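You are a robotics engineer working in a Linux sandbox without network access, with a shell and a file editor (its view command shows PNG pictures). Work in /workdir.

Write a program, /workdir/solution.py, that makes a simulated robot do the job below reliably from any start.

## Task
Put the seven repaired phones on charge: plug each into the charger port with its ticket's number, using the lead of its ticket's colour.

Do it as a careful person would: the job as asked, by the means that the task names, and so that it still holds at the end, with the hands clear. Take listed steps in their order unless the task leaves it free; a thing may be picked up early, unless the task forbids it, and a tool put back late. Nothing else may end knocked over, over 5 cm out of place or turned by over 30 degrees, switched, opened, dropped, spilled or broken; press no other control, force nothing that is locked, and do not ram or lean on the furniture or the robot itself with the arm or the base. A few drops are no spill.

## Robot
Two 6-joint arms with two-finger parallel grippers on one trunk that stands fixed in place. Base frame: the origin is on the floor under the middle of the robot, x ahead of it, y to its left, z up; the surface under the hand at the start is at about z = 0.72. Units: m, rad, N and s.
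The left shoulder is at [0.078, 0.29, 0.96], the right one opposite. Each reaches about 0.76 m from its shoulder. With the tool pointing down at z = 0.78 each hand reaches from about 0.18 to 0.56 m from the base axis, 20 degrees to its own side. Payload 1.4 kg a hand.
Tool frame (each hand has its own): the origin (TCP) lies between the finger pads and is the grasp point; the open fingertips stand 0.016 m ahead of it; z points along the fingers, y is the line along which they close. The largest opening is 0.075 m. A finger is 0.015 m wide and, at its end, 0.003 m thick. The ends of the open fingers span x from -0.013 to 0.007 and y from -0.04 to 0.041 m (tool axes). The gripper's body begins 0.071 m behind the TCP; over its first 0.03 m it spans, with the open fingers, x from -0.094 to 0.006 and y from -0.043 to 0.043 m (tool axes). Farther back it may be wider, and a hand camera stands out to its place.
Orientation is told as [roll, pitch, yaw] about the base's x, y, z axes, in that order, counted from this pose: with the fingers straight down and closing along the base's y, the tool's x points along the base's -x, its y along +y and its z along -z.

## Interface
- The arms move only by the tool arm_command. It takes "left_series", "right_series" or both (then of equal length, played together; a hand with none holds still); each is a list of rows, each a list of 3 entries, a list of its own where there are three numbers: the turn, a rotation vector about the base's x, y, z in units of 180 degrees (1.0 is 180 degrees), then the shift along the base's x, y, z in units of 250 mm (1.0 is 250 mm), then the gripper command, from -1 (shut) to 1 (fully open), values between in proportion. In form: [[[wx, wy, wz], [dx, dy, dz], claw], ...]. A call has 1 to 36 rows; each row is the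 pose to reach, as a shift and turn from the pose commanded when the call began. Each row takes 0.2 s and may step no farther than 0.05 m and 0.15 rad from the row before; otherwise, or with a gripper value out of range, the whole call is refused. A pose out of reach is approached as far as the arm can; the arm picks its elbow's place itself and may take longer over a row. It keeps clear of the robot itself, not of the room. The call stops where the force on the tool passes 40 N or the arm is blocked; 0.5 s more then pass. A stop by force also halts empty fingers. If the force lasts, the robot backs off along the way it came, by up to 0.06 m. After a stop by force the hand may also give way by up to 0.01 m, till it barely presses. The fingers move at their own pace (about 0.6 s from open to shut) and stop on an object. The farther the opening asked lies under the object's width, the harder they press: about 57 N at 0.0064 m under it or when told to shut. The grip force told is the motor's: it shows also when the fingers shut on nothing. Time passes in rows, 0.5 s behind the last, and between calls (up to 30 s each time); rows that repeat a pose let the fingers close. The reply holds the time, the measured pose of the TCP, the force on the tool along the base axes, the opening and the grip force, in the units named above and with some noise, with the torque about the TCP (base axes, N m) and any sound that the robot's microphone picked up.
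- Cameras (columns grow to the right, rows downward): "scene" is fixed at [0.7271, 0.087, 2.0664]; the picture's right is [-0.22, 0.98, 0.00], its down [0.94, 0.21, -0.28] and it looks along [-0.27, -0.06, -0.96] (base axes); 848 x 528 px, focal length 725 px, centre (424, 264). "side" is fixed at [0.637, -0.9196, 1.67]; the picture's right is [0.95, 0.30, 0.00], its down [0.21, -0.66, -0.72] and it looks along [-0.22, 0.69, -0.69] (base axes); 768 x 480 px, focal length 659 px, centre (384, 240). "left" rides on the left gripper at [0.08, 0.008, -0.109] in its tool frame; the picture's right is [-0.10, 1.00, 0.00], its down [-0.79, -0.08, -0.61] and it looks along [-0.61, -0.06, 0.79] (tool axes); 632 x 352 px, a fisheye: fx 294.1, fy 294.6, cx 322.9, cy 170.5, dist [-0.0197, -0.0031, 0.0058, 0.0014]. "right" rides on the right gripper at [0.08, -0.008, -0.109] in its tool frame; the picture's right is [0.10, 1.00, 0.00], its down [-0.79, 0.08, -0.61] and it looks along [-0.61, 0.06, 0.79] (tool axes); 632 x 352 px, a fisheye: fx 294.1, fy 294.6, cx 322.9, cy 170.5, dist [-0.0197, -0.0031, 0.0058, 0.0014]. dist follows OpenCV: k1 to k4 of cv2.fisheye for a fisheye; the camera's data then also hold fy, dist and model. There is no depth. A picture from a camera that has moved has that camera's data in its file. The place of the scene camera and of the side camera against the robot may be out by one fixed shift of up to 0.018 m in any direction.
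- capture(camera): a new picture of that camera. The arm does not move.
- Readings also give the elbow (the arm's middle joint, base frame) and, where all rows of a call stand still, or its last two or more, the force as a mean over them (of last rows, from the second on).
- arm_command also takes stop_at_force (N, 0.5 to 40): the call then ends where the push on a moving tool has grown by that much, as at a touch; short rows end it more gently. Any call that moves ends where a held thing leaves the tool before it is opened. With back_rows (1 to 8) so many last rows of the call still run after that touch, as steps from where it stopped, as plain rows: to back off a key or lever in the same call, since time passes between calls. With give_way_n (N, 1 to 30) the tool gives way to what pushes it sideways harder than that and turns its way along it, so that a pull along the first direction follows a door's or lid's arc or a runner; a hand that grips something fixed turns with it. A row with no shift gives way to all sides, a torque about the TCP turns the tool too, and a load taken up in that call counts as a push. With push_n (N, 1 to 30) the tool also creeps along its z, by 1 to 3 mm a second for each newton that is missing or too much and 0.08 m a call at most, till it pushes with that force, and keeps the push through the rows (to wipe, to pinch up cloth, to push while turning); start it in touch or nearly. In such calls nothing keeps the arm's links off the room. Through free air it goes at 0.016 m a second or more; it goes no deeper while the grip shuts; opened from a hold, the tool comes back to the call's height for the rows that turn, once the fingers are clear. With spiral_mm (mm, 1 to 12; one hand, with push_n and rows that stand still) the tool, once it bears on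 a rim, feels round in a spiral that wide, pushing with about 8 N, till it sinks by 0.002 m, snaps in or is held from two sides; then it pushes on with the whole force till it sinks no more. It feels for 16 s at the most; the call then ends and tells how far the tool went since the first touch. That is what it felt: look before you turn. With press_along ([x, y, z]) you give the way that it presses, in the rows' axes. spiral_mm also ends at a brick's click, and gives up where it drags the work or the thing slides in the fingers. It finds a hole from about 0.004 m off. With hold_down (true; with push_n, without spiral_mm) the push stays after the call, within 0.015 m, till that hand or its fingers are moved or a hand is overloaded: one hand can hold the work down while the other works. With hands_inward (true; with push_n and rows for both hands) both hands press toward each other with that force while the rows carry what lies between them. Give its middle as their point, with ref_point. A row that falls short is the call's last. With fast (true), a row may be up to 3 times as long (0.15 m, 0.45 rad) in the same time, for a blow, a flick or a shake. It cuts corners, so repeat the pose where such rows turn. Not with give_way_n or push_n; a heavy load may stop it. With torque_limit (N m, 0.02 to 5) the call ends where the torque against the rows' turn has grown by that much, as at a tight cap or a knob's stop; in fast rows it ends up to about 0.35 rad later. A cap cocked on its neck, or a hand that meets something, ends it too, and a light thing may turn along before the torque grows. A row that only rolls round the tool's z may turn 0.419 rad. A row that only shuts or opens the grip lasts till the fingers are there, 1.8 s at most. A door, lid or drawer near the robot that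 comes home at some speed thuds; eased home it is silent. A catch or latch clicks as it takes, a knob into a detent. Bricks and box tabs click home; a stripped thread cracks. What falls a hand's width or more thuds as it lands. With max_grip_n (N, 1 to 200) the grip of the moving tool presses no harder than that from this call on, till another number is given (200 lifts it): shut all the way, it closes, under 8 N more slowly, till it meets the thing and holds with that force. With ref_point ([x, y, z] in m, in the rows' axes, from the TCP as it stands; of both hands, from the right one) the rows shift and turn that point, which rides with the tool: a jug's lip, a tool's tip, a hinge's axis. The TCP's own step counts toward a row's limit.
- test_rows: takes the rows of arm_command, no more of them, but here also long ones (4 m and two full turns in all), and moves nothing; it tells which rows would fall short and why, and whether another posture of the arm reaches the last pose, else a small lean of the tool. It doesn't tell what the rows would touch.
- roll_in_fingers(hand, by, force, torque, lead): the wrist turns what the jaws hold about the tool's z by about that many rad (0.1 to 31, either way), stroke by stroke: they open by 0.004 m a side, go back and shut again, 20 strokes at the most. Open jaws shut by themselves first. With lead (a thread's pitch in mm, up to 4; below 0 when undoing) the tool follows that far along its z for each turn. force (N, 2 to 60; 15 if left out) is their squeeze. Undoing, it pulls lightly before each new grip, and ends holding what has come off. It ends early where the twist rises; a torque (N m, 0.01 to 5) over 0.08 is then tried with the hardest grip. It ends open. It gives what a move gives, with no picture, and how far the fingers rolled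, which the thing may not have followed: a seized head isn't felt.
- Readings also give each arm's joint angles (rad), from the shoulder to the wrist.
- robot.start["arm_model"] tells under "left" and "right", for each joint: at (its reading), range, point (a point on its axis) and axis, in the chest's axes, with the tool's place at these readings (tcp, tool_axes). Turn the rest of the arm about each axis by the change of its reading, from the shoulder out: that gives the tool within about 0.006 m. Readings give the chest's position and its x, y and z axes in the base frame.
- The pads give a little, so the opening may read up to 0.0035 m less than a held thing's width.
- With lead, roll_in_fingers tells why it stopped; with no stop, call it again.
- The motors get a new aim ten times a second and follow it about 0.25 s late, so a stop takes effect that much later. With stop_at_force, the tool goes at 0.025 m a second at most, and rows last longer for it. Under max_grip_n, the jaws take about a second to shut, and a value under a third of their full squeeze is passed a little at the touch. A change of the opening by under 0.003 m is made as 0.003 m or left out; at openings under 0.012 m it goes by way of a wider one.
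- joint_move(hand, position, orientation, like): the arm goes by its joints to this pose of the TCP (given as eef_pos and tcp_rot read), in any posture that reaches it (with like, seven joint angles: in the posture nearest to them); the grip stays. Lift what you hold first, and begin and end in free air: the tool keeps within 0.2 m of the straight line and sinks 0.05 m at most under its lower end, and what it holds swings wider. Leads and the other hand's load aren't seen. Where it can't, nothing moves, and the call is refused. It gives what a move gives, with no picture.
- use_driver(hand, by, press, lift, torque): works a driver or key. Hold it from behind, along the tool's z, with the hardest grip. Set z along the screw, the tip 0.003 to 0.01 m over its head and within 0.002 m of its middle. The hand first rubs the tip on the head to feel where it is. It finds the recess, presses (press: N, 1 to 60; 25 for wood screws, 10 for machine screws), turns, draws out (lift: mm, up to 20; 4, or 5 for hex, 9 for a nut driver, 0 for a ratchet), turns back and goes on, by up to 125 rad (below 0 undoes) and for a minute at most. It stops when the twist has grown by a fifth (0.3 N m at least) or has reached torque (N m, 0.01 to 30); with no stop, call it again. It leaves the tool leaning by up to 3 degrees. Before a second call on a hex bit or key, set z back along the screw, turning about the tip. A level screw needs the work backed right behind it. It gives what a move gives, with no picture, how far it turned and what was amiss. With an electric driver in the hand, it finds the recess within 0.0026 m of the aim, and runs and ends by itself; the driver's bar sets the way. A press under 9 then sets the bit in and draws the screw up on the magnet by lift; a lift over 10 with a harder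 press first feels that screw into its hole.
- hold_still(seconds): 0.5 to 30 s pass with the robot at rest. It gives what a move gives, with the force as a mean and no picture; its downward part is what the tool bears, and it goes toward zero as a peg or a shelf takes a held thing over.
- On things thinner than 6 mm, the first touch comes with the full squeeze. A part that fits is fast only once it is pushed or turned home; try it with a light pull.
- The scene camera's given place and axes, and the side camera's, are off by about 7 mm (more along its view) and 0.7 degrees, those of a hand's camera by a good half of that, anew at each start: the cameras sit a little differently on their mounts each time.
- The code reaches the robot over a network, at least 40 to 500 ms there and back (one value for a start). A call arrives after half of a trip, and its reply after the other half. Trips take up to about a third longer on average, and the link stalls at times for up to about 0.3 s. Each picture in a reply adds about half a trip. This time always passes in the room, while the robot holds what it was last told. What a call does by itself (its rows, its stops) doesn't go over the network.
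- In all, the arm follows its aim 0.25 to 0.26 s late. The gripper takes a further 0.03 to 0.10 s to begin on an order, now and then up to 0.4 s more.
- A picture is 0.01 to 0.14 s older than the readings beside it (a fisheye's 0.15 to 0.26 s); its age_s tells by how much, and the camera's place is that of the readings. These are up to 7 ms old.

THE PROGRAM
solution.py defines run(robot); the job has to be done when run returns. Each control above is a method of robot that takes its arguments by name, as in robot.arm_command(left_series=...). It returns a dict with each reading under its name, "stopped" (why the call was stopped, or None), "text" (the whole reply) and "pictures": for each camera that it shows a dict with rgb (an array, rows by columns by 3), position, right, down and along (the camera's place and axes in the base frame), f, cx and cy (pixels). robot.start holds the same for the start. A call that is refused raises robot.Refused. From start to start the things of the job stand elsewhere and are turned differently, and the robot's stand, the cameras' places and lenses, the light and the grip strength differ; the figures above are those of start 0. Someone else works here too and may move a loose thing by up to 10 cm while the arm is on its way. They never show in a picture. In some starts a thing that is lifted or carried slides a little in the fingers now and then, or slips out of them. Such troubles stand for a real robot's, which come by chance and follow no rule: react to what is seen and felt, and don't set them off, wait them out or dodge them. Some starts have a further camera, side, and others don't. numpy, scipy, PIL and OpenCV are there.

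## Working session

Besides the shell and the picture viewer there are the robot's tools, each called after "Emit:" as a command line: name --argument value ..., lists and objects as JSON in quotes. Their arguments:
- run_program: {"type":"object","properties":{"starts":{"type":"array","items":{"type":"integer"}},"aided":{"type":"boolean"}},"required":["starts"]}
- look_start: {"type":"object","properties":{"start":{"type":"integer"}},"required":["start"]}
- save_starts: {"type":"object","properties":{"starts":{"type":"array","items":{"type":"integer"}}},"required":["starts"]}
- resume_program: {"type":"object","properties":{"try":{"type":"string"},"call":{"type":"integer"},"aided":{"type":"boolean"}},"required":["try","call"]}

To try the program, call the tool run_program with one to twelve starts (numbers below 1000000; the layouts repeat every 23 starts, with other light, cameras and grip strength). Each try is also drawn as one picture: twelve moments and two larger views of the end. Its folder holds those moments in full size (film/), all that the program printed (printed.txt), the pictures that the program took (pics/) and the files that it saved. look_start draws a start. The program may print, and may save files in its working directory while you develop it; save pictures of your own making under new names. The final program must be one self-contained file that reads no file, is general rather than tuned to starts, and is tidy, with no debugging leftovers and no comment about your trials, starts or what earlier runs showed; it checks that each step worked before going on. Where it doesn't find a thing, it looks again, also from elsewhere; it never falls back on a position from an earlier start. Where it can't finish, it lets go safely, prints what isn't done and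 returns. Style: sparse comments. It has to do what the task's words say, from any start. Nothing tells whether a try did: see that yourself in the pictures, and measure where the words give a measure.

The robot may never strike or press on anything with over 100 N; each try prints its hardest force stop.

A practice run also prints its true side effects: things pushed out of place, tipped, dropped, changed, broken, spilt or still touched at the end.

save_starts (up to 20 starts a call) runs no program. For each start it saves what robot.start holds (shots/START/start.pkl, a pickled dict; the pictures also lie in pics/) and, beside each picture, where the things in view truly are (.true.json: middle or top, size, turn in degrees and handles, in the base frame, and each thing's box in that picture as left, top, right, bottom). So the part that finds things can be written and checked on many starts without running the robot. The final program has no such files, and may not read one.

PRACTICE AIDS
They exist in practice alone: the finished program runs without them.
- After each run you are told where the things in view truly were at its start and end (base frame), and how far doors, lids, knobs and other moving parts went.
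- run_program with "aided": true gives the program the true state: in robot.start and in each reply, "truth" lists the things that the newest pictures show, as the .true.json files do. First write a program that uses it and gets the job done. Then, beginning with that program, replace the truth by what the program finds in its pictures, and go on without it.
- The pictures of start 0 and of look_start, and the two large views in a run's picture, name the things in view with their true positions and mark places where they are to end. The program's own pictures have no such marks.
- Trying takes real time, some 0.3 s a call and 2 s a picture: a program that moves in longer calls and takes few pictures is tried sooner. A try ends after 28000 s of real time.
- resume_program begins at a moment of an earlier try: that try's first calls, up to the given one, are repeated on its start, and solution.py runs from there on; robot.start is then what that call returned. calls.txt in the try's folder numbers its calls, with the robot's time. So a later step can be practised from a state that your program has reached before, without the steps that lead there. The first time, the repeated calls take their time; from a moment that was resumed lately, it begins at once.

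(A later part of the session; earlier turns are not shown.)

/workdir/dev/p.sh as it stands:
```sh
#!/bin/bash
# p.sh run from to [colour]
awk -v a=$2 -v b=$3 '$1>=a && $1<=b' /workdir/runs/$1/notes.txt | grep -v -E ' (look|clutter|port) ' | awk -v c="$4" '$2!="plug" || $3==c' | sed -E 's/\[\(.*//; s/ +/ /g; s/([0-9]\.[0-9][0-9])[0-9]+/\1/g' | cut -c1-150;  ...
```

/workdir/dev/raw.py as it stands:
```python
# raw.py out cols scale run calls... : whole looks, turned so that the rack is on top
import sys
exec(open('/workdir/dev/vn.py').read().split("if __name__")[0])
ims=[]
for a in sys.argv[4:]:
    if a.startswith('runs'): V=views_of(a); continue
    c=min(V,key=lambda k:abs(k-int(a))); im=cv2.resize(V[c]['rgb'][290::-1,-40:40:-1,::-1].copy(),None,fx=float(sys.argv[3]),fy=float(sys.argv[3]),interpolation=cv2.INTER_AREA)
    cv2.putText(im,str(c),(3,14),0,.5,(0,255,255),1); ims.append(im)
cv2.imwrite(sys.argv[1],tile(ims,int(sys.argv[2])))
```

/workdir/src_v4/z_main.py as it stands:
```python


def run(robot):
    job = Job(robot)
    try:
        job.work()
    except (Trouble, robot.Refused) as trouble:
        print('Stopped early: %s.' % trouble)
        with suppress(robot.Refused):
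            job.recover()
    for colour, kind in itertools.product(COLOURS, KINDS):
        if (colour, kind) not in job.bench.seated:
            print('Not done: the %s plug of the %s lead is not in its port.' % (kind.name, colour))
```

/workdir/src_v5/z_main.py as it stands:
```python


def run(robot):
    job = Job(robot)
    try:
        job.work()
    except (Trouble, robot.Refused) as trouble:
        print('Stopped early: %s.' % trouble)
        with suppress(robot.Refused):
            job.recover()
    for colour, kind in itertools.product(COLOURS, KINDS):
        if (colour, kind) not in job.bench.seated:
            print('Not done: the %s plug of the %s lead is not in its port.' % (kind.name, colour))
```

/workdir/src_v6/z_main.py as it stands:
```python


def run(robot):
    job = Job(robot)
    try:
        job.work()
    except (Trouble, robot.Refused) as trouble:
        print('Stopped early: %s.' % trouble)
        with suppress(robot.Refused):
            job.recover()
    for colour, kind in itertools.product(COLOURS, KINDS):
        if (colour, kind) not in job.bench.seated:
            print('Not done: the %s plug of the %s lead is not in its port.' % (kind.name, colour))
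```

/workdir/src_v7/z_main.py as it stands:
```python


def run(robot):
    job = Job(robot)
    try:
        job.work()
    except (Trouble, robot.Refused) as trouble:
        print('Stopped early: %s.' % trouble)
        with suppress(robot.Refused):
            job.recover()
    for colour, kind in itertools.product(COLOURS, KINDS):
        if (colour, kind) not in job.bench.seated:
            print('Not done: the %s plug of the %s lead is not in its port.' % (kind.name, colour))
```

View /workdir/v/a.png

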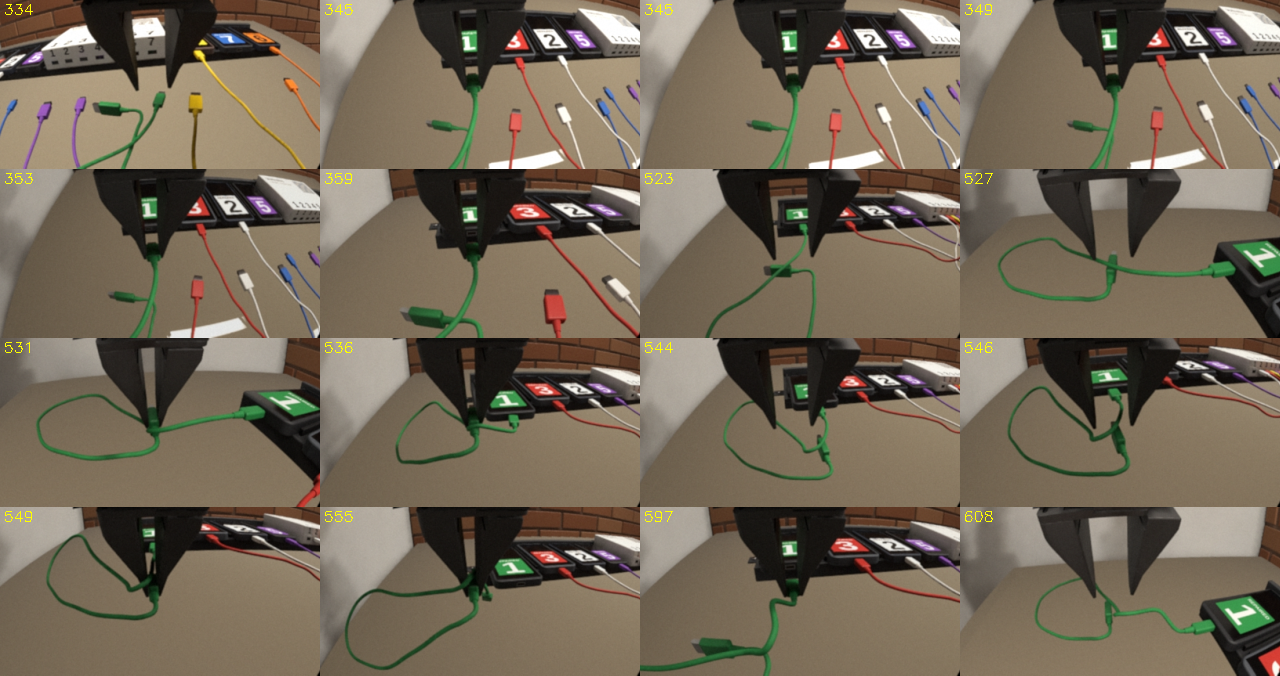

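```bash
cd /workdir; dev/p.sh 029_start69 26 60 green | grep -v -E 'hand|down' | head -16;  dev/p.sh 029_start69 143 153 green; dev/p.sh 029_start69 230 262 green; python3 dev/raw.py v/a.png 4 0.58 runs/029_start69 28 31 36 39 46 62 148 150 189 234 238 243 245 254 288 290
```

```text
26 mount left 0.98 [ 1.03 0.19 -0.7 1.53 -3.31 -3.23]
26 mount right 0.98 [ 3.44 1.25 -1.63 1.99 -1.8 2.14]
26 tickets 
26 plug green wide [-68.3 177.6]mm 5.62 0.03 0.99 2
26 plug green narrow [-85.5 134. ]mm 10.1 0.03 0.99 2
26 #### turn orange -0.4 0 
26 == pick orange narrow right 25 False True
30 close 0.14 0.20 1 25.82 crossed 36.81
30 !! TROUBLE orange - a lead lies in the way
32 #### turn orange -0.4 1 
32 == pick orange wide right 25 False True
36 close 0.02 0.09 0.99 0 crossed 0
38 width 15.2
39 held 0.66 3.08 [ 0.3 -0.1 0. ]mm 0.02 0.85 1
48 put [ -85. -378.]mm 0
57 == dragged green green
143 #### turn green 0.42 0 
143 hand [-27. 7.5 0.6]mm
146 plug green wide [-42. -94.7]mm 90.46 0.08 0.99 3
146 plug green narrow [-21.1 -71.1]mm 75.79 0.08 0.99 3
146 !! TROUBLE green - it lies out of reach
146 #### turn green 0.42 1 
146 hand [-28. 14.4 0.6]mm
146 == pick green wide right 25 False True
148 plug green narrow [-22.9 -68.7]mm 71 0.08 0.91 2
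148 plug green wide [-46. -88.2]mm 89.52 0.07 0.99 2
150 close 0.09 0.17 0.98 26.99 crossed 24.71
151 down [ 0.28 -6.6 -5.14 2.24 -2.11 0.96] F 3.2 sag (np.float64(0.9), np.float64(-1.1))
152 width 16.3
152 !! TROUBLE green - the fingers did not close on it alone

230 plug green narrow [-56.8 -70.2]mm 107.5 0.10 0.97 3
230 plug green wide [ -45.5 -122.5]mm -81.47 0.22 0.57 3
230 #### turn green 0.42 0 
230 hand [-53.3 5. 0.6]mm
232 plug green narrow [-56.9 -70.3]mm 104.2 0.09 1 2
232 !! TROUBLE green - it lies out of reach
232 #### turn green 0.42 1 
232 hand [-53.4 1.8 0.6]mm
232 == pick green wide right 25 False True
234 plug green wide [-57.3 -74.1]mm 101.4 0.04 0.98 2
234 plug green narrow [-37.2 -68.5]mm 77.99 0.04 1 2
234 == pick green wide right 25 False True
237 plug green wide [-57.5 -71.2]mm 101.7 0.11 0.99 2
237 plug green narrow [-38.4 -65.7]mm 70.61 0.23 1 2
239 close 0.16 0.24 0.97 22.21 crossed 33.74
239 !! TROUBLE green - a lead lies in the way
241 #### turn green 0.42 2 
241 hand [-11.5 16.2 0.6]mm
243 plug green wide [-56.6 -71.1]mm 104 0.10 0.99 2
243 plug green narrow [-36.4 -67. ]mm 76.05 0.16 0.99 2
243 == cable green narrow right 12 False [ -35.4 -138.2]mm 0.04 22
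246 down [ -3.63 -12.59 1.63 2.51 0.72 1.24] F 3.2 sag (np.float64(0.2), np.float64(-2.3))
247 width 1.9
255 plug green wide [-103.2 -266.7]mm 169.4 0.04 0.87 5
255 put [ -85. -292.]mm 0
```

View /workdir/v/a.png

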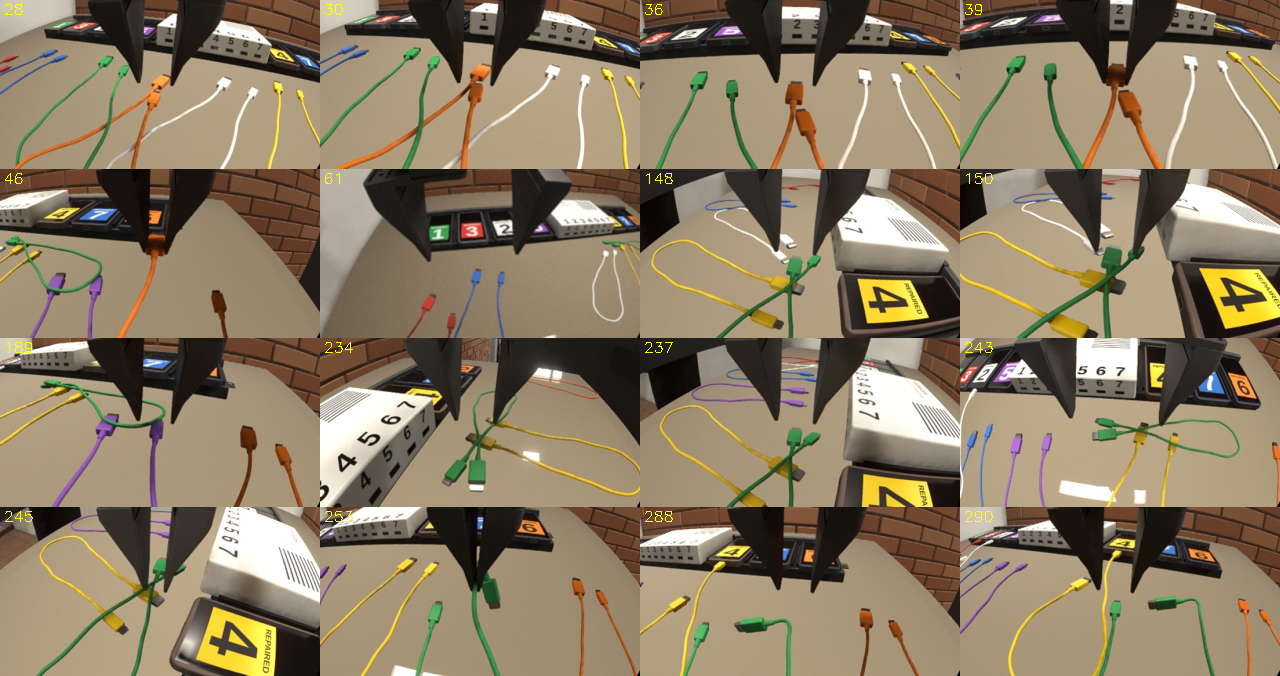

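```bash
cd /workdir; grep -h -E '== cable' runs/02[89]_*/notes.txt | awk '{print $1,$4,$5,$8,$(NF-1)}' | tr '\n' ';'; echo; for s in "75 542" "76 383" "83 395"; do set -- $s; awk -v a=$2 '$1>=a && ($2=="put" || $2=="width" || ($2=="plug" && $4=="wide"))' runs/029_start$1/notes.txt | sed -E 's/\] ?mm/ /; s/\[/ /; s/plug //; s/wide //' | awk '{ if($2=="width") printf "w%s; ",$3; else printf "%s %s %d,%d %d; ", $1,substr($2,1,1),$3,$4,$5}' | cut -c1-1100; echo; done; python3 dev/raw.py v/a.png 4 0.58 runs/029_start75 556 563 616 624 633 runs/029_start76 399 406 414 533 540 581 runs/029_start83 409 415 417 511 518
```

```text
501 white wide False 0.026;549 white wide False 0.33;587 white wide False 0.086;613 white wide False 0.032;679 white narrow False 0.05;757 white narrow False 0.015;257 red narrow False 0.004;511 red wide False 0.02;552 red wide False 0.032;601 red wide False 0.034;639 red wide False 0.3905;703 red wide False 0.3775;106 white narrow False 0.002;563 red wide False 0.008;603 red wide False 0.4268;717 red wide False 0.032;491 red wide False 0.01928;243 green narrow False 0.048;664 green wide False 0.3716;301 red narrow False 0.004;429 white wide False 0.002;132 green narrow False 0.024;544 purple wide False 0.002;433 red wide False 0.002;455 red wide False 0.04;464 red wide False 0.064;
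545 r -105,344 -11; w15.2; 556 p -135,190 -44; 563 r -131,188 -71; 566 r -130,190 -72; w15.2; 576 p -135,190 -44; 583 r -130,186 -72; 586 r -129,188 -73; w15.2; 596 p -135,190 -44; 603 r -131,188 -73; 606 r -131,190 -74; w15.2; 616 p -65,160 -44; 623 r -69,148 -59; w16.4; 631 r -82,157 -67; w15.2; 649 g -93,443 6; w15.2; 660 p -65,170 -45; 667 g -69,166 -52; w15.2; 

385 w -109,258 -13; 388 w -109,259 -14; w15.4; 399 p -95,150 -30; 409 w -89,143 -47; 412 w -88,138 -48; w16.6; 420 w -88,137 -48; w16.6; 429 w -89,141 -48; w4.8; 439 p -85,246 0; 446 w -84,247 -10; 449 w -84,248 -10; w15.4; 460 p -125,150 -30; 467 w -118,146 -61; 469 w -118,146 -59; w15.4; 487 o -102,-271 1; w15.4; 497 p -85,-276 0; 503 o -82,-278 0; w15.4; 522 r -97,344 -19; w15.4; 533 p -135,100 -45; 540 r -133,99 -77; 543 r -133,100 -75; w15.4; 553 p -135,100 -45; 560 r -131,103 -73; 563 r -132,103 -72; w15.4; 573 p -85,150 -45; 580 r -80,145 -58; w16.6; 588 r -92,150 -67; 591 r -92,149 -66; w15.4; 601 p -135,110 -45; 608 r -131,111 -72; 611 r -131,111 -71; w15.4; 621 p -85,30 -45; 628 r -82,36 -66; w15.4; 647 g -97,436 -8; w15.4; 

398 r -94,346 -15; w15.2; 409 p -65,160 -45; 416 r -67,148 -57; w16.8; 424 r -73,150 -62; w16.8; 433 r -72,153 -61; 438 r -73,152 -62; w16.5; 446 r -74,150 -64; w16.8; 455 r -78,159 -66; 464 r -78,160 -66; w2.5; 474 p -85,334 0; 482 r -56,300 -34; 484 r -54,300 -11; w15.5; 494 p -75,364 0; 500 r -71,364 -4; w15.2; 511 p -135,100 -45; 518 r -135,102 -79; 521 r -134,104 -78; w15.2; 532 p -125,207 -45; 539 r -123,204 -77; 542 r -123,206 -77; w15.2; 552 p -135,110 -45; 559 r -136,110 -81; 562 r -136,113 -80; w15.2; 572 p -65,170 -45; 579 r -68,169 -54; w15.2; 597 g -100,435 -16; w15.2; 608 p -65,170 -45; 615 g -68,165 -54; w15.2; 
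```

View /workdir/v/a.png

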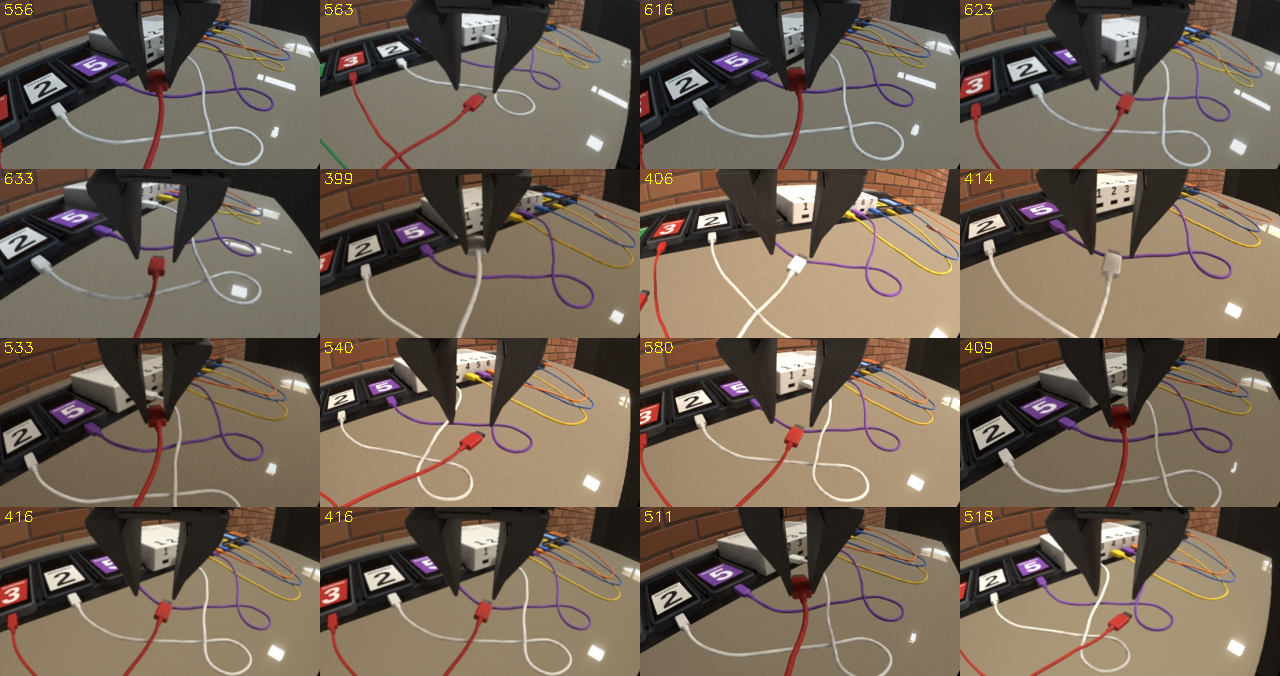

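```bash
cd /workdir; dev/p.sh 029_start70 413 425 orange; dev/p.sh 029_start72 93 102 white; dev/p.sh 029_start75 668 700 green | cut -c1-110;  dev/p.sh 029_start78 69 73 red | cut -c1-120; dev/p.sh 029_start78 345 352 purple | cut -c1-120; dev/p.sh 029_start78 537 541 purple | cut -c1-120; grep -h tickets runs/029_start7[028]/notes.txt | sed 's/.*rack//'; awk '$2=="down"{print $(NF-3)}' runs/029_*/notes.txt | sort -n | awk '{a[NR]=$1}END{print a[int(NR/2)],a[int(NR*.9)],a[int(NR*.97)],a[NR]}'
```

```text
413 #### turn orange None 0 {}
413 == pick orange wide right 25 False True
416 plug orange wide [-100.3 -298.7]mm -16.74 0.00 1 1
418 close 0.01 0.06 0.99 0 crossed 0
419 STOP right stopped in row 6 (right hand): the force on the tool passed its limit at 40 N (the readings are from after the stop); the commanded pos
419 down [ 2.27 -3.48 -4.05 -0.39 -1.64 -0.17] F 0.2 sag (np.float64(1.1), np.float64(-2.4))
420 width 15.1
421 held -0.09 1.17 [ 1.9 -0.6 0. ]mm 0.01 0.86 0.63
424 hold 0.01 [-0.2 -0. -0.3]mm 0.01 0.83 [-0.2 -0. -0.3]mm pitch 0.19 0.00
425 near [-4.1 -1. 0.4]mm

93 #### turn white -0.03 0 
93 hand [ 1.3 41.1 0.6]mm
93 == pick white narrow right 25 False True
96 plug white narrow [ -86.6 -263.7]mm 7.87 0.02 1 2
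96 plug white wide [ -91.7 -222.9]mm 7.58 0.04 1 2
98 close 0.02 0.05 1 0 crossed 0
99 STOP right stopped in row 6 (right hand): the force on the tool passed its limit at 40 N (the readings are from after the stop); the commanded pose
99 down [ 0.23 4.84 -4.16 -1.28 0.32 -0.7 ] F 0 sag (np.float64(0.4), np.float64(0.3))
100 width 10.9
101 held -0.31 0.92 [0.8 0.1 0. ]mm 0.03 0.80 -0.55

669 close 0.13 0.20 0.98 0 crossed 0
670 down [ 4.65 -6.08 -1.72 1.26 0.91 -0.19] F 2.2 sag (np.float64(1.6), np.float64(-4.5))
671 width 15.2
672 held -0.13 1.49 [ 1.3 -1.7 0. ]mm 0.18 0.81 0.05
675 hold 0.01 [0.4 0. 0.7]mm 0.16 0.69 [-0.3 -0. -0.5]mm pitch 9.33 0.03
676 near [-3.3 2.2 2.5]mm
677 touch [6.2 0.4 3.7]mm
678 try [4. 0. 1.5]mm [ 8.2 -0.4 3.8]mm [ 0. -1.9 -3.2]mm
679 push 15 [ 8.1 -0.4 3.7]mm
680 try [4. 0. 0.8]mm [ 8.2 -0.4 3.5]mm [ 0. -1.7 -4.3]mm
681 push 15 [ 8.4 -0.3 3.7]mm
682 push 18 [ 9.3 -0.8 3.2]mm
683 push 21 [ 9.6 -0.6 3.6]mm
684 STOP right stopped in row 10 (right hand): the force on the tool passed its limit at 40 N (the readings ar
684 astray [ 9.3 -0.8 3.3]mm
686 hold 0.01 [-0.7 0. -1.5]mm 0.10 0.67 [-0.6 0. -1.2]mm pitch 5.54 0.03
687 near [-8.8 -3.4 3.4]mm
688 touch [ 4.3 -0.9 6.3]mm
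689 try [4. 0. 1.5]mm [6. 0. 1.8]mm [ 0. 2.8 -3.6]mm
690 push 15 [6.1 0.3 0.9]mm
691 try [4. 0. 0.8]mm [6.1 0.4 3.4]mm [ 0. 2.6 -3.3]mm
692 push 15 [ 6.1 -0.4 3.3]mm
693 try [4. 0.8 1.5]mm [ 6.1 -1. 2.4]mm [ 0. 2.8 -4.6]mm
694 push 15 [ 5.8 -0. 0.6]mm
695 try [ 4. -0.8 1.5]mm [ 7.4 -2.8 0. ]mm [ 0. 3.2 -4.1]mm
696 push 15 [10.3 -2.2 0.2]mm
697 push 18 [10.9 -2.7 -0.2]mm
698 heard: snap
698 push 21 [15. -3. 0.1]mm

69 plug red narrow [-134.8 371.4]mm -10.19 0.01 0.99 2
69 plug red wide [-127.4 418.6]mm -10.65 0.01 0.99 2
69 #### turn red 0.34 0 
69 hand [-1.1 47.8 0.6]mm
69 == pick red narrow left 25 False True
72 plug red narrow [-133.9 371.8]mm -10.84 0.01 1 2
72 plug red wide [-126.6 418.8]mm -10.31 0.02 1 2
73 STOP left None ["left hand out of reach, approached as far as the arm can: row 1 (row 1: the arm would meet the robot
73 !! TROUBLE red - the left arm was stopped on its way
73 #### turn red 0.34 1 
73 hand [-1.7 47.6 0.6]mm
73 == pick red wide left 25 False True

346 plug purple wide [-106.9 9.3]mm 16.52 0.01 0.99 4
346 put [-85. -42.]mm 0
351 STOP right None ["right hand out of reach, approached as far as the arm can: row 13 (row 13: the arm would meet the 
352 == dragged orange orange

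537 #### turn purple None 0 {}
537 == pick purple wide right 25 False True
539 plug purple wide [-101.7 188.1]mm 7.01 0.01 1 1
540 STOP right None ["right hand out of reach, approached as far as the arm can: row 1 (row 1: the arm would meet the ro
540 !! TROUBLE purple - the right arm was stopped on its way
540 #### turn purple None 1 {}
540 == pick purple wide right 25 False True
541 STOP right None ["right hand out of reach, approached as far as the arm can: row 1 (row 1: the arm would meet the ro
541 !! TROUBLE purple - the right arm was stopped on its way
541 #### turn purple None 2 {}

 [443.9  38.4]mm
 [435.4 -55.6]mm
 [443.2 -33.6]mm
2.9 6 8.9 20.6
```

```bash
cd /workdir && ls && wc -l src/*.py dev/tail.py && cat dev/build.sh && cat dev/tail.py
```

```text
__pycache__
dev
pics
runs
shots
solution.py
src
src_v1
src_v2
src_v3
src_v4
src_v5
src_v6
src_v7
start0
sur
v
  208 src/a_geometry.py
  104 src/b_rack.py
  293 src/c_view.py
  191 src/d_arm.py
  293 src/e_plan.py
   84 src/f_insert.py
  679 src/g_job.py
   13 src/z_main.py
   26 dev/tail.py
 1891 total
#!/bin/bash
# build.sh [main file]
set -e
cd /workdir; cat src/[a-y]_*.py ${1:-src/z_main.py} dev/tail.py > /tmp/sol.py; python3 -c "
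import runpy; assert 'run' in runpy.run_path('/tmp/sol.py')"; python3 -m pyflakes /tmp/sol.py 2>/dev/null | grep -i undefined || true; cp /tmp/sol.py solution.py; echo built

import pickle as _pk, time as _t
_CAP=800; _LOG=[]; _N=[0]; _ROBOT=[None]
np.set_printoptions(precision=2,suppress=True,linewidth=200)
def _fmt(a):
    if isinstance(a,(float,np.floating)): return '%.4g'%a
    if isinstance(a,np.ndarray) and abs(a).max()<1 and a.size<4: return str(np.round(a*1e3,1))+'mm'
    return str(a)
def note(*a,view=None,arm=None):
    line='%d %s'%(_N[0],' '.join(map(_fmt,a))); rec=dict(line=line,call=_N[0])
    if view is not None: rec.update(jpg=cv2.imencode('.png',view.rgb)[1],pose=view.pose,mount=arm.mount,opening=arm.opening,side=arm.side,held=arm.held and (arm.held.colour,arm.held.kind.name,arm.held.pose),rack=arm.calibration.parts(arm.side)[0],truth=_ROBOT[0].truth)
    _LOG.append(rec)
class _Spy:
    def __init__(s,r): s.r=r; s.start=r.start; s.Refused=r.Refused; s.truth=None
    def __getattr__(s,n):
        def f(**k):
            if _N[0]>=_CAP: raise SystemError('call cap')
            _N[0]+=1; rep=getattr(s.r,n)(**k); s.truth=rep.get('truth'); s.last=rep; return rep
        return f
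_run=run
def run(robot):
    _ROBOT[0]=_Spy(robot); t=_t.time()
    try: _run(_ROBOT[0])
    except SystemError as e: print(e)
    finally:
        open('notes.txt','w').write('\n'.join(r['line'] for r in _LOG)+'\n'); _pk.dump(_LOG,open('notes.pkl','wb')); print('real %d s'%(_t.time()-t))
```

```bash
cd /workdir && cat src/a_geometry.py src/b_rack.py
```

```text
"""Puts the seven repaired phones on charge.

All planning is done in the rack's frame: origin on the table under the middle of the
charger's face, x into the rack, y to the left, z up. The hand cameras find their own
pose in that frame from the rack's edges, so the arms' reading errors drop out.
"""
import itertools
from collections import Counter, defaultdict, namedtuple
from contextlib import suppress

import cv2
import numpy as np
from scipy.optimize import least_squares, linear_sum_assignment
from scipy.spatial.transform import Rotation

MM = 0.001
X, Y, Z = np.eye(3)
SIDES = {'left': 1, 'right': -1}
TABLE_HEIGHT = 0.72
inv = np.linalg.inv
norm = np.linalg.norm


# ---------------------------------------------------------------- geometry

def turn(vector):
    return Rotation.from_rotvec(vector).as_matrix()


def rotvec(matrix):
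    return Rotation.from_matrix(matrix).as_rotvec()


def frame(position=(0, 0, 0), axes=np.eye(3)):
    pose = np.eye(4)
    pose[:3, :3], pose[:3, 3] = axes, position
    return pose


def flat(x, y, z, yaw=0.0):
    return frame((x, y, z), turn(Z * yaw))


def apply(pose, points):
    return np.asarray(points, float) @ pose[:3, :3].T + pose[:3, 3]


def nudged(pose, step):
    """The pose turned about its own origin by step[:3] and shifted by step[3:]."""
    return frame(pose[:3, 3] + step[3:], turn(step[:3]) @ pose[:3, :3])


def shifted(pose, shift):
    return frame(pose[:3, 3] + shift, pose[:3, :3])


def gap(goal, pose):
    return np.r_[rotvec(goal[:3, :3] @ pose[:3, :3].T), goal[:3, 3] - pose[:3, 3]]


def heading(pose):
    return np.arctan2(pose[1, 0], pose[0, 0])


def squared(axes):
    u, _, v = np.linalg.svd(np.array(axes, float))
    return u @ v


def ramp(value, low, high):
    return np.clip((value - low) / (high - low), 0, 1)


def sample(image, uv):
    grid = uv.astype(np.float32).reshape(len(uv), -1, 2)
    values = cv2.remap(image, grid[..., 0], grid[..., 1], cv2.INTER_LINEAR)
    return values.reshape(uv.shape[:-1] + image.shape[2:])


def grown(mask, pixels):
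    kernel = cv2.getStructuringElement(cv2.MORPH_ELLIPSE, (2 * pixels + 1,) * 2)
    return cv2.dilate(mask.astype(np.uint8), kernel) > 0


class Lens:
    def __init__(self, picture):
        self.focal = np.array([picture['f'], picture['fy']])
        self.centre = np.array([picture['cx'], picture['cy']])
        self.terms = np.r_[picture['dist'][::-1], 1.0]
        rows, columns = np.indices(picture['rgb'].shape[:2])
        m = (np.dstack([columns, rows]) - self.centre) / self.focal
        radius = norm(m, axis=2) + 1e-9
        angle = radius
        for _ in range(6):
            angle = radius / np.polyval(self.terms, angle ** 2)
        self.rays = np.dstack([m * (np.sin(angle) / radius)[..., None], np.cos(angle)])
        self.rim = radius > 1.04
        self.rim[[0, 1, -2, -1]] = self.rim[:, [0, 1, -2, -1]] = True

    def project(self, pose, points):
        q = (points - pose[:3, 3]) @ pose[:3, :3]
        radius = np.hypot(q[..., 0], q[..., 1]) + 1e-12
        angle = np.arctan2(radius, q[..., 2])
        scale = angle * np.polyval(self.terms, angle ** 2) / radius
        return q[..., :2] * scale[..., None] * self.focal + self.centre


# ---------------------------------------------------------------- edge fitting

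Edges = namedtuple('Edges', 'points along bright part')


def edges_of(lines):
    """Sample points on lines given as (from, to, bright side, count, part)."""
    rows = []
    for a, b, bright, count, part in lines:
        a, b = np.array(a, float), np.array(b, float)
        rows += [(a + (b - a) * (k + 1) / (count + 1), (b - a) / norm(b - a), bright, part)
                 for k in range(count)]
    return Edges(*map(np.array, zip(*rows)))


def rectangle(middle, u, v, sign, counts, part):
    lines = []
    for s in (1, -1):
        lines.append((middle + s * v - u, middle + s * v + u, -s * sign * v / norm(v), counts[0], part))
        lines.append((middle + s * u - v, middle + s * u + v, -s * sign * u / norm(u), counts[1], part))
    return lines


def edge_normals(lens, pose, edges):
    uv = lens.project(pose, edges.points)
    along = lens.project(pose, edges.points + 1e-4 * edges.along) - uv
    bright = lens.project(pose, edges.points + 1e-4 * edges.bright) - uv
    normal = along[:, ::-1] * [-1, 1] / norm(along, axis=1, keepdims=True)
    return uv, normal * np.sign((normal * bright).sum(1))[:, None]


def edge_offsets(grey, uv, normal, reach):
    """How far along each normal the picture's edge lies, and how clear it is."""
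    steps = np.arange(-reach - 1, reach + 1.01, 0.5)
    profile = sample(grey, uv[:, None] + steps[None, :, None] * normal[:, None])
    rise, steps, i = profile[:, 4:] - profile[:, :-4], steps[2:-2], np.arange(len(uv))
    k = np.argmax((rise * np.exp(-0.5 * (steps / reach) ** 2))[:, 1:-1], 1) + 1
    for _ in range(2):
        k = np.clip(k + (rise[i, k + 1] > rise[i, k]) - (rise[i, k - 1] > rise[i, k]), 1, len(steps) - 2)
    a, b, c = rise[i, k - 1], rise[i, k], rise[i, k + 1]
    offset = steps[k] + 0.25 * (a - c) / np.minimum(a - 2 * b + c, -1e-6)
    return offset.clip(-reach, reach), ramp(b / (profile[i, k + 2] + 25), 0.08, 0.38) * (b >= a) * (b >= c)


EdgeFit = namedtuple('EdgeFit', 'pose information matched share')


def fit_edges(lens, grey, pose, edges, spread, reaches=(7, 5, 4, 3, 2, 2), guess=None):
    """The camera pose near `pose` at which the model's edges lie on the picture's."""
    step = np.zeros(6) if guess is None else gap(guess, pose)
    prior = np.diag(np.repeat(spread, 3) ** -2.0)
    if len(edges.points) < 10:
        return EdgeFit(pose, prior, 0, 0.0)
    for reach in reaches:
        uv, normal = edge_normals(lens, nudged(pose, step), edges)
        offset, clear = edge_offsets(grey, uv, normal, reach)
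        slope = np.array([((lens.project(nudged(pose, step + d), edges.points) - uv) * normal).sum(1)
                          for d in 1e-5 * np.eye(6)]).T / 1e-5
        change = np.zeros(6)
        for _ in range(6):
            weight = clear / (1 + ((offset - slope @ change) * 4 / reach) ** 2) ** 2
            information = slope.T @ (slope * weight[:, None]) + prior
            change = np.linalg.solve(information, slope.T @ (weight * offset) - prior @ step)
        step = step + change
    matched = (clear > 0.2) & (abs(offset - slope @ change) < 0.8)
    return EdgeFit(nudged(pose, step), information, matched.sum(), matched.mean())


def grey_of(rgb):
    return cv2.GaussianBlur(rgb.max(2).astype(np.float32), (0, 0), 0.6)


# ---------------------------------------------------------------- fingers

FINGER_BACK = MM * np.array([(5.45, 2.86, 13.9), (5.7, 7.6, -13.7), (6.0, 20.45, -45)])
FINGER_FRONT = MM * np.array([(-5.7, 0, 13.9), (-22, 0.3, -5), (-52, 2.45, -38)])
FINGER_TIP = MM * np.array([5.45, 0, 13.9])


def finger_edges(opening):
    lines = []
    for s in (1, -1):
        back, front, tip = [(p + Y * opening / 2) * [1, s, 1] for p in (FINGER_BACK, FINGER_FRONT, FINGER_TIP)]
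        lines += [(back[k], back[k + 1], s * Y, 7, 'back') for k in (0, 1)]
        lines += [(front[k], front[k + 1], -s * Y, 7, 'front') for k in (0, 1)]
        lines.append((tip + s * Y * MM, back[0] - s * Y * MM, Z, 3, 'tip'))
    return edges_of(lines)


def finger_mask(lens, mount, opening):
    mask = np.zeros(lens.rim.shape, np.uint8)
    root = MM * np.array([(6, 25, -55), (6, 26, -70), (6, 0, -70), (-60, 2, -60), (-30, 25, -60)])
    ends = (np.vstack([FINGER_TIP, FINGER_BACK[:2], FINGER_FRONT[:2]]),
            np.vstack([FINGER_BACK[1:], FINGER_FRONT[1:], root]))
    for s, corners in itertools.product((1, -1), ends):
        uv = lens.project(mount, (corners + Y * opening / 2) * [1, s, 1])
        cv2.fillConvexPoly(mask, cv2.convexHull((uv * 16).astype(np.int32)), 1, shift=4)
    top = lens.project(mount, MM * np.array([0, 0, -62.0]))
    mask[int(top[1]):, 110:530] = 1
    return (mask > 0) | lens.rim


# ---------------------------------------------------------------- rack

CHARGER = MM * np.array([(0, -107.3, 20.1), (148.6, 107.3, 58.3)])
BASE_FRONT, BASE_ENDS = 14.1 * MM, (-0.3655, 0.4475)
PHONE_Y = [0.157 + 0.08165 * k for k in (3, 2, 1, 0)] + [-0.157 - 0.08165 * k for k in (0, 1, 2)]
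TICKET_X, TICKET_Z, TICKET_HALF = 48.1 * MM, 31.45 * MM, (31.5 * MM, 25.4 * MM)
PORT_HALF, SOCKET_HALF = (6.75 * MM, 2.87 * MM), (4.3 * MM, 1.2 * MM)


def charger_port(number):
    return MM * np.array([0, (4 - number) * 28.0, 31.3])


def phone_port(slot):
    return np.array([-0.8 * MM, PHONE_Y[slot], 25.1 * MM])


def ticket_pose(slot, skew):
    return flat(TICKET_X, PHONE_Y[slot], TICKET_Z, skew)


def rack_edges(skews):
    (x0, _, z0), (x1, y, z1) = CHARGER
    lines = [((x0, -y, z0), (x0, y, z0), Z, 24, 'charger'), ((x1, -y, z1), (x1, y, z1), -X, 12, 'charger'),
             ((BASE_FRONT, BASE_ENDS[0], 0), (BASE_FRONT, BASE_ENDS[1], 0), -X, 60, 'base')]
    for s in (1, -1):
        lines += [((x0, s * y, z0), (x0, s * y, z1), -s * Y, 5, 'flank'),
                  ((x0, s * y, z1), (x1, s * y, z1), -s * Y, 8, 'flank')]
    for k, skew in enumerate(skews):
        u, v, _, middle = ticket_pose(k, skew)[:3].T
        lines += rectangle(middle, u * TICKET_HALF[0], v * TICKET_HALF[1], 1, (6, 6), 'ticket %d' % k)
        lines += rectangle(charger_port(k + 1), Y * PORT_HALF[0], Z * PORT_HALF[1], -1, (3, 1), 'port')
        lines += rectangle(phone_port(k), Y * SOCKET_HALF[0], Z * SOCKET_HALF[1], -1, (3, 1), 'socket')
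    return edges_of(lines)


def behind_charger(eye, points):
    ray = eye - points
    a, b = (CHARGER[0] + 0.5 * MM - points) / ray, (CHARGER[1] - 0.5 * MM - points) / ray
    enter, leave = np.minimum(a, b).max(-1), np.maximum(a, b).min(-1)
    return (enter < leave) & (leave > 0)


def in_sight(edges, lens, pose, hidden):
    eye, points, part = pose[:3, 3], edges.points, edges.part
    ray = eye - points
    face_size = -ray[:, 0] / (ray ** 2).sum(1)
    seen = sample((~hidden).astype(np.float32), lens.project(pose, points)) > 0.99
    seen &= ~behind_charger(eye, points)
    seen &= (part != 'flank') | (ray[:, 1] * points[:, 1] < 0)
    seen &= (part != 'base') | (ray[:, 2] * BASE_FRONT < -ray[:, 0] * 0.017)
    seen &= ((part != 'socket') | (face_size > 3.3)) & ((part != 'port') | (face_size > 1.7))
    return Edges(*(column[seen] for column in edges))


def best_aim(lens, grey, pose, edges, hidden, reach):
    """The turn of the camera, up to `reach` pixels, that best lays the edges on the picture."""
    if len(edges.points) < 10:
        return pose
    uv, normal = edge_normals(lens, pose, edges)
    soft = cv2.GaussianBlur(np.log(grey + 25), (0, 0), 2)
    slope = np.dstack([cv2.Sobel(soft, -1, 1, 0), cv2.Sobel(soft, -1, 0, 1)]) / 8
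    slope *= (~hidden / (norm(slope, axis=2) + 0.05))[..., None]
    angles = np.arange(-reach, reach + 1, 2) / lens.focal[0]
    turns = np.array(list(itertools.product(angles, angles, angles[::2])))
    flow = np.array([lens.project(pose @ frame(axes=turn(d)), edges.points) - uv for d in 1e-4 * np.eye(3)]) / 1e-4
    score = (sample(slope, uv + np.einsum('tk,knd->tnd', turns, flow)) * normal).sum((1, 2))
    return pose @ frame(axes=turn(turns[score.argmax()]))


def track_rack(lens, grey, pose, edges, hidden, spread, reach):
    guess = best_aim(lens, grey, pose, in_sight(edges, lens, pose, hidden), hidden, reach) if reach else pose
    return fit_edges(lens, grey, pose, in_sight(edges, lens, guess, hidden), spread, guess=guess)


def find_rack(lens, grey, pose, edges, hidden):
    """Searches the whole table for the rack's pattern of light and dark; `pose` is in the base frame."""
    cell, corner = 0.008, np.array([-0.06, -0.42, 0])
    x, y = np.meshgrid(np.arange(corner[0], 0.17, cell), np.arange(corner[1], 0.5, cell), indexing='ij')
    pattern = np.zeros(x.shape, np.float32)
    pattern[(x < -0.02) | (y < BASE_ENDS[0] - 0.015) | (y > BASE_ENDS[1] + 0.015)] = 0.5
    pattern[(x > 0) & (x < 0.14) & (y > BASE_ENDS[0]) & (y < BASE_ENDS[1]) & (abs(y) > 0.14)] = -1
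    pattern[(x > 0.01) & (x < 0.15) & (abs(y) < 0.09)] = 1
    for middle in PHONE_Y:
        pattern[(abs(x - TICKET_X) < TICKET_HALF[0]) & (abs(y - middle) < TICKET_HALF[1])] = 1
    light = np.log(grey + 8)
    level = np.percentile(light[:150][~hidden[:150]], [8, 60]).mean()
    light = cv2.GaussianBlur((np.tanh(4 * (light - level)) * ~hidden).astype(np.float32), (0, 0), 1.5)
    x, y = np.meshgrid(np.arange(0.2, 0.95, cell), np.arange(-0.85, 0.85, cell), indexing='ij')
    grid, tilts, found = np.dstack([x, y, np.full(x.shape, TICKET_Z)]), np.radians([-6, -3, 0, 3, 6]), []
    for yaw, roll, pitch in itertools.product(np.radians(np.arange(-20, 21, 4)), tilts, tilts):
        camera = inv(flat(0, 0, TABLE_HEIGHT, yaw)) @ nudged(pose, np.r_[roll, pitch, 0, 0, 0, 0])
        match = cv2.matchTemplate(sample(light, lens.project(camera, grid)), pattern, cv2.TM_CCORR)
        at = np.unravel_index(match.argmax(), match.shape)
        found.append((match[at], shifted(camera, corner - grid[at] * [1, 1, 0])))
    fits = []
    for _, camera in sorted(found, key=lambda item: -item[0])[:4]:
        for reach in (10, 0):
            fit = track_rack(lens, grey, camera, edges, hidden, (0.06, 0.03), reach)
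            camera = fit.pose
        fits.append(fit)
    return max(fits, key=lambda fit: fit.matched)
```

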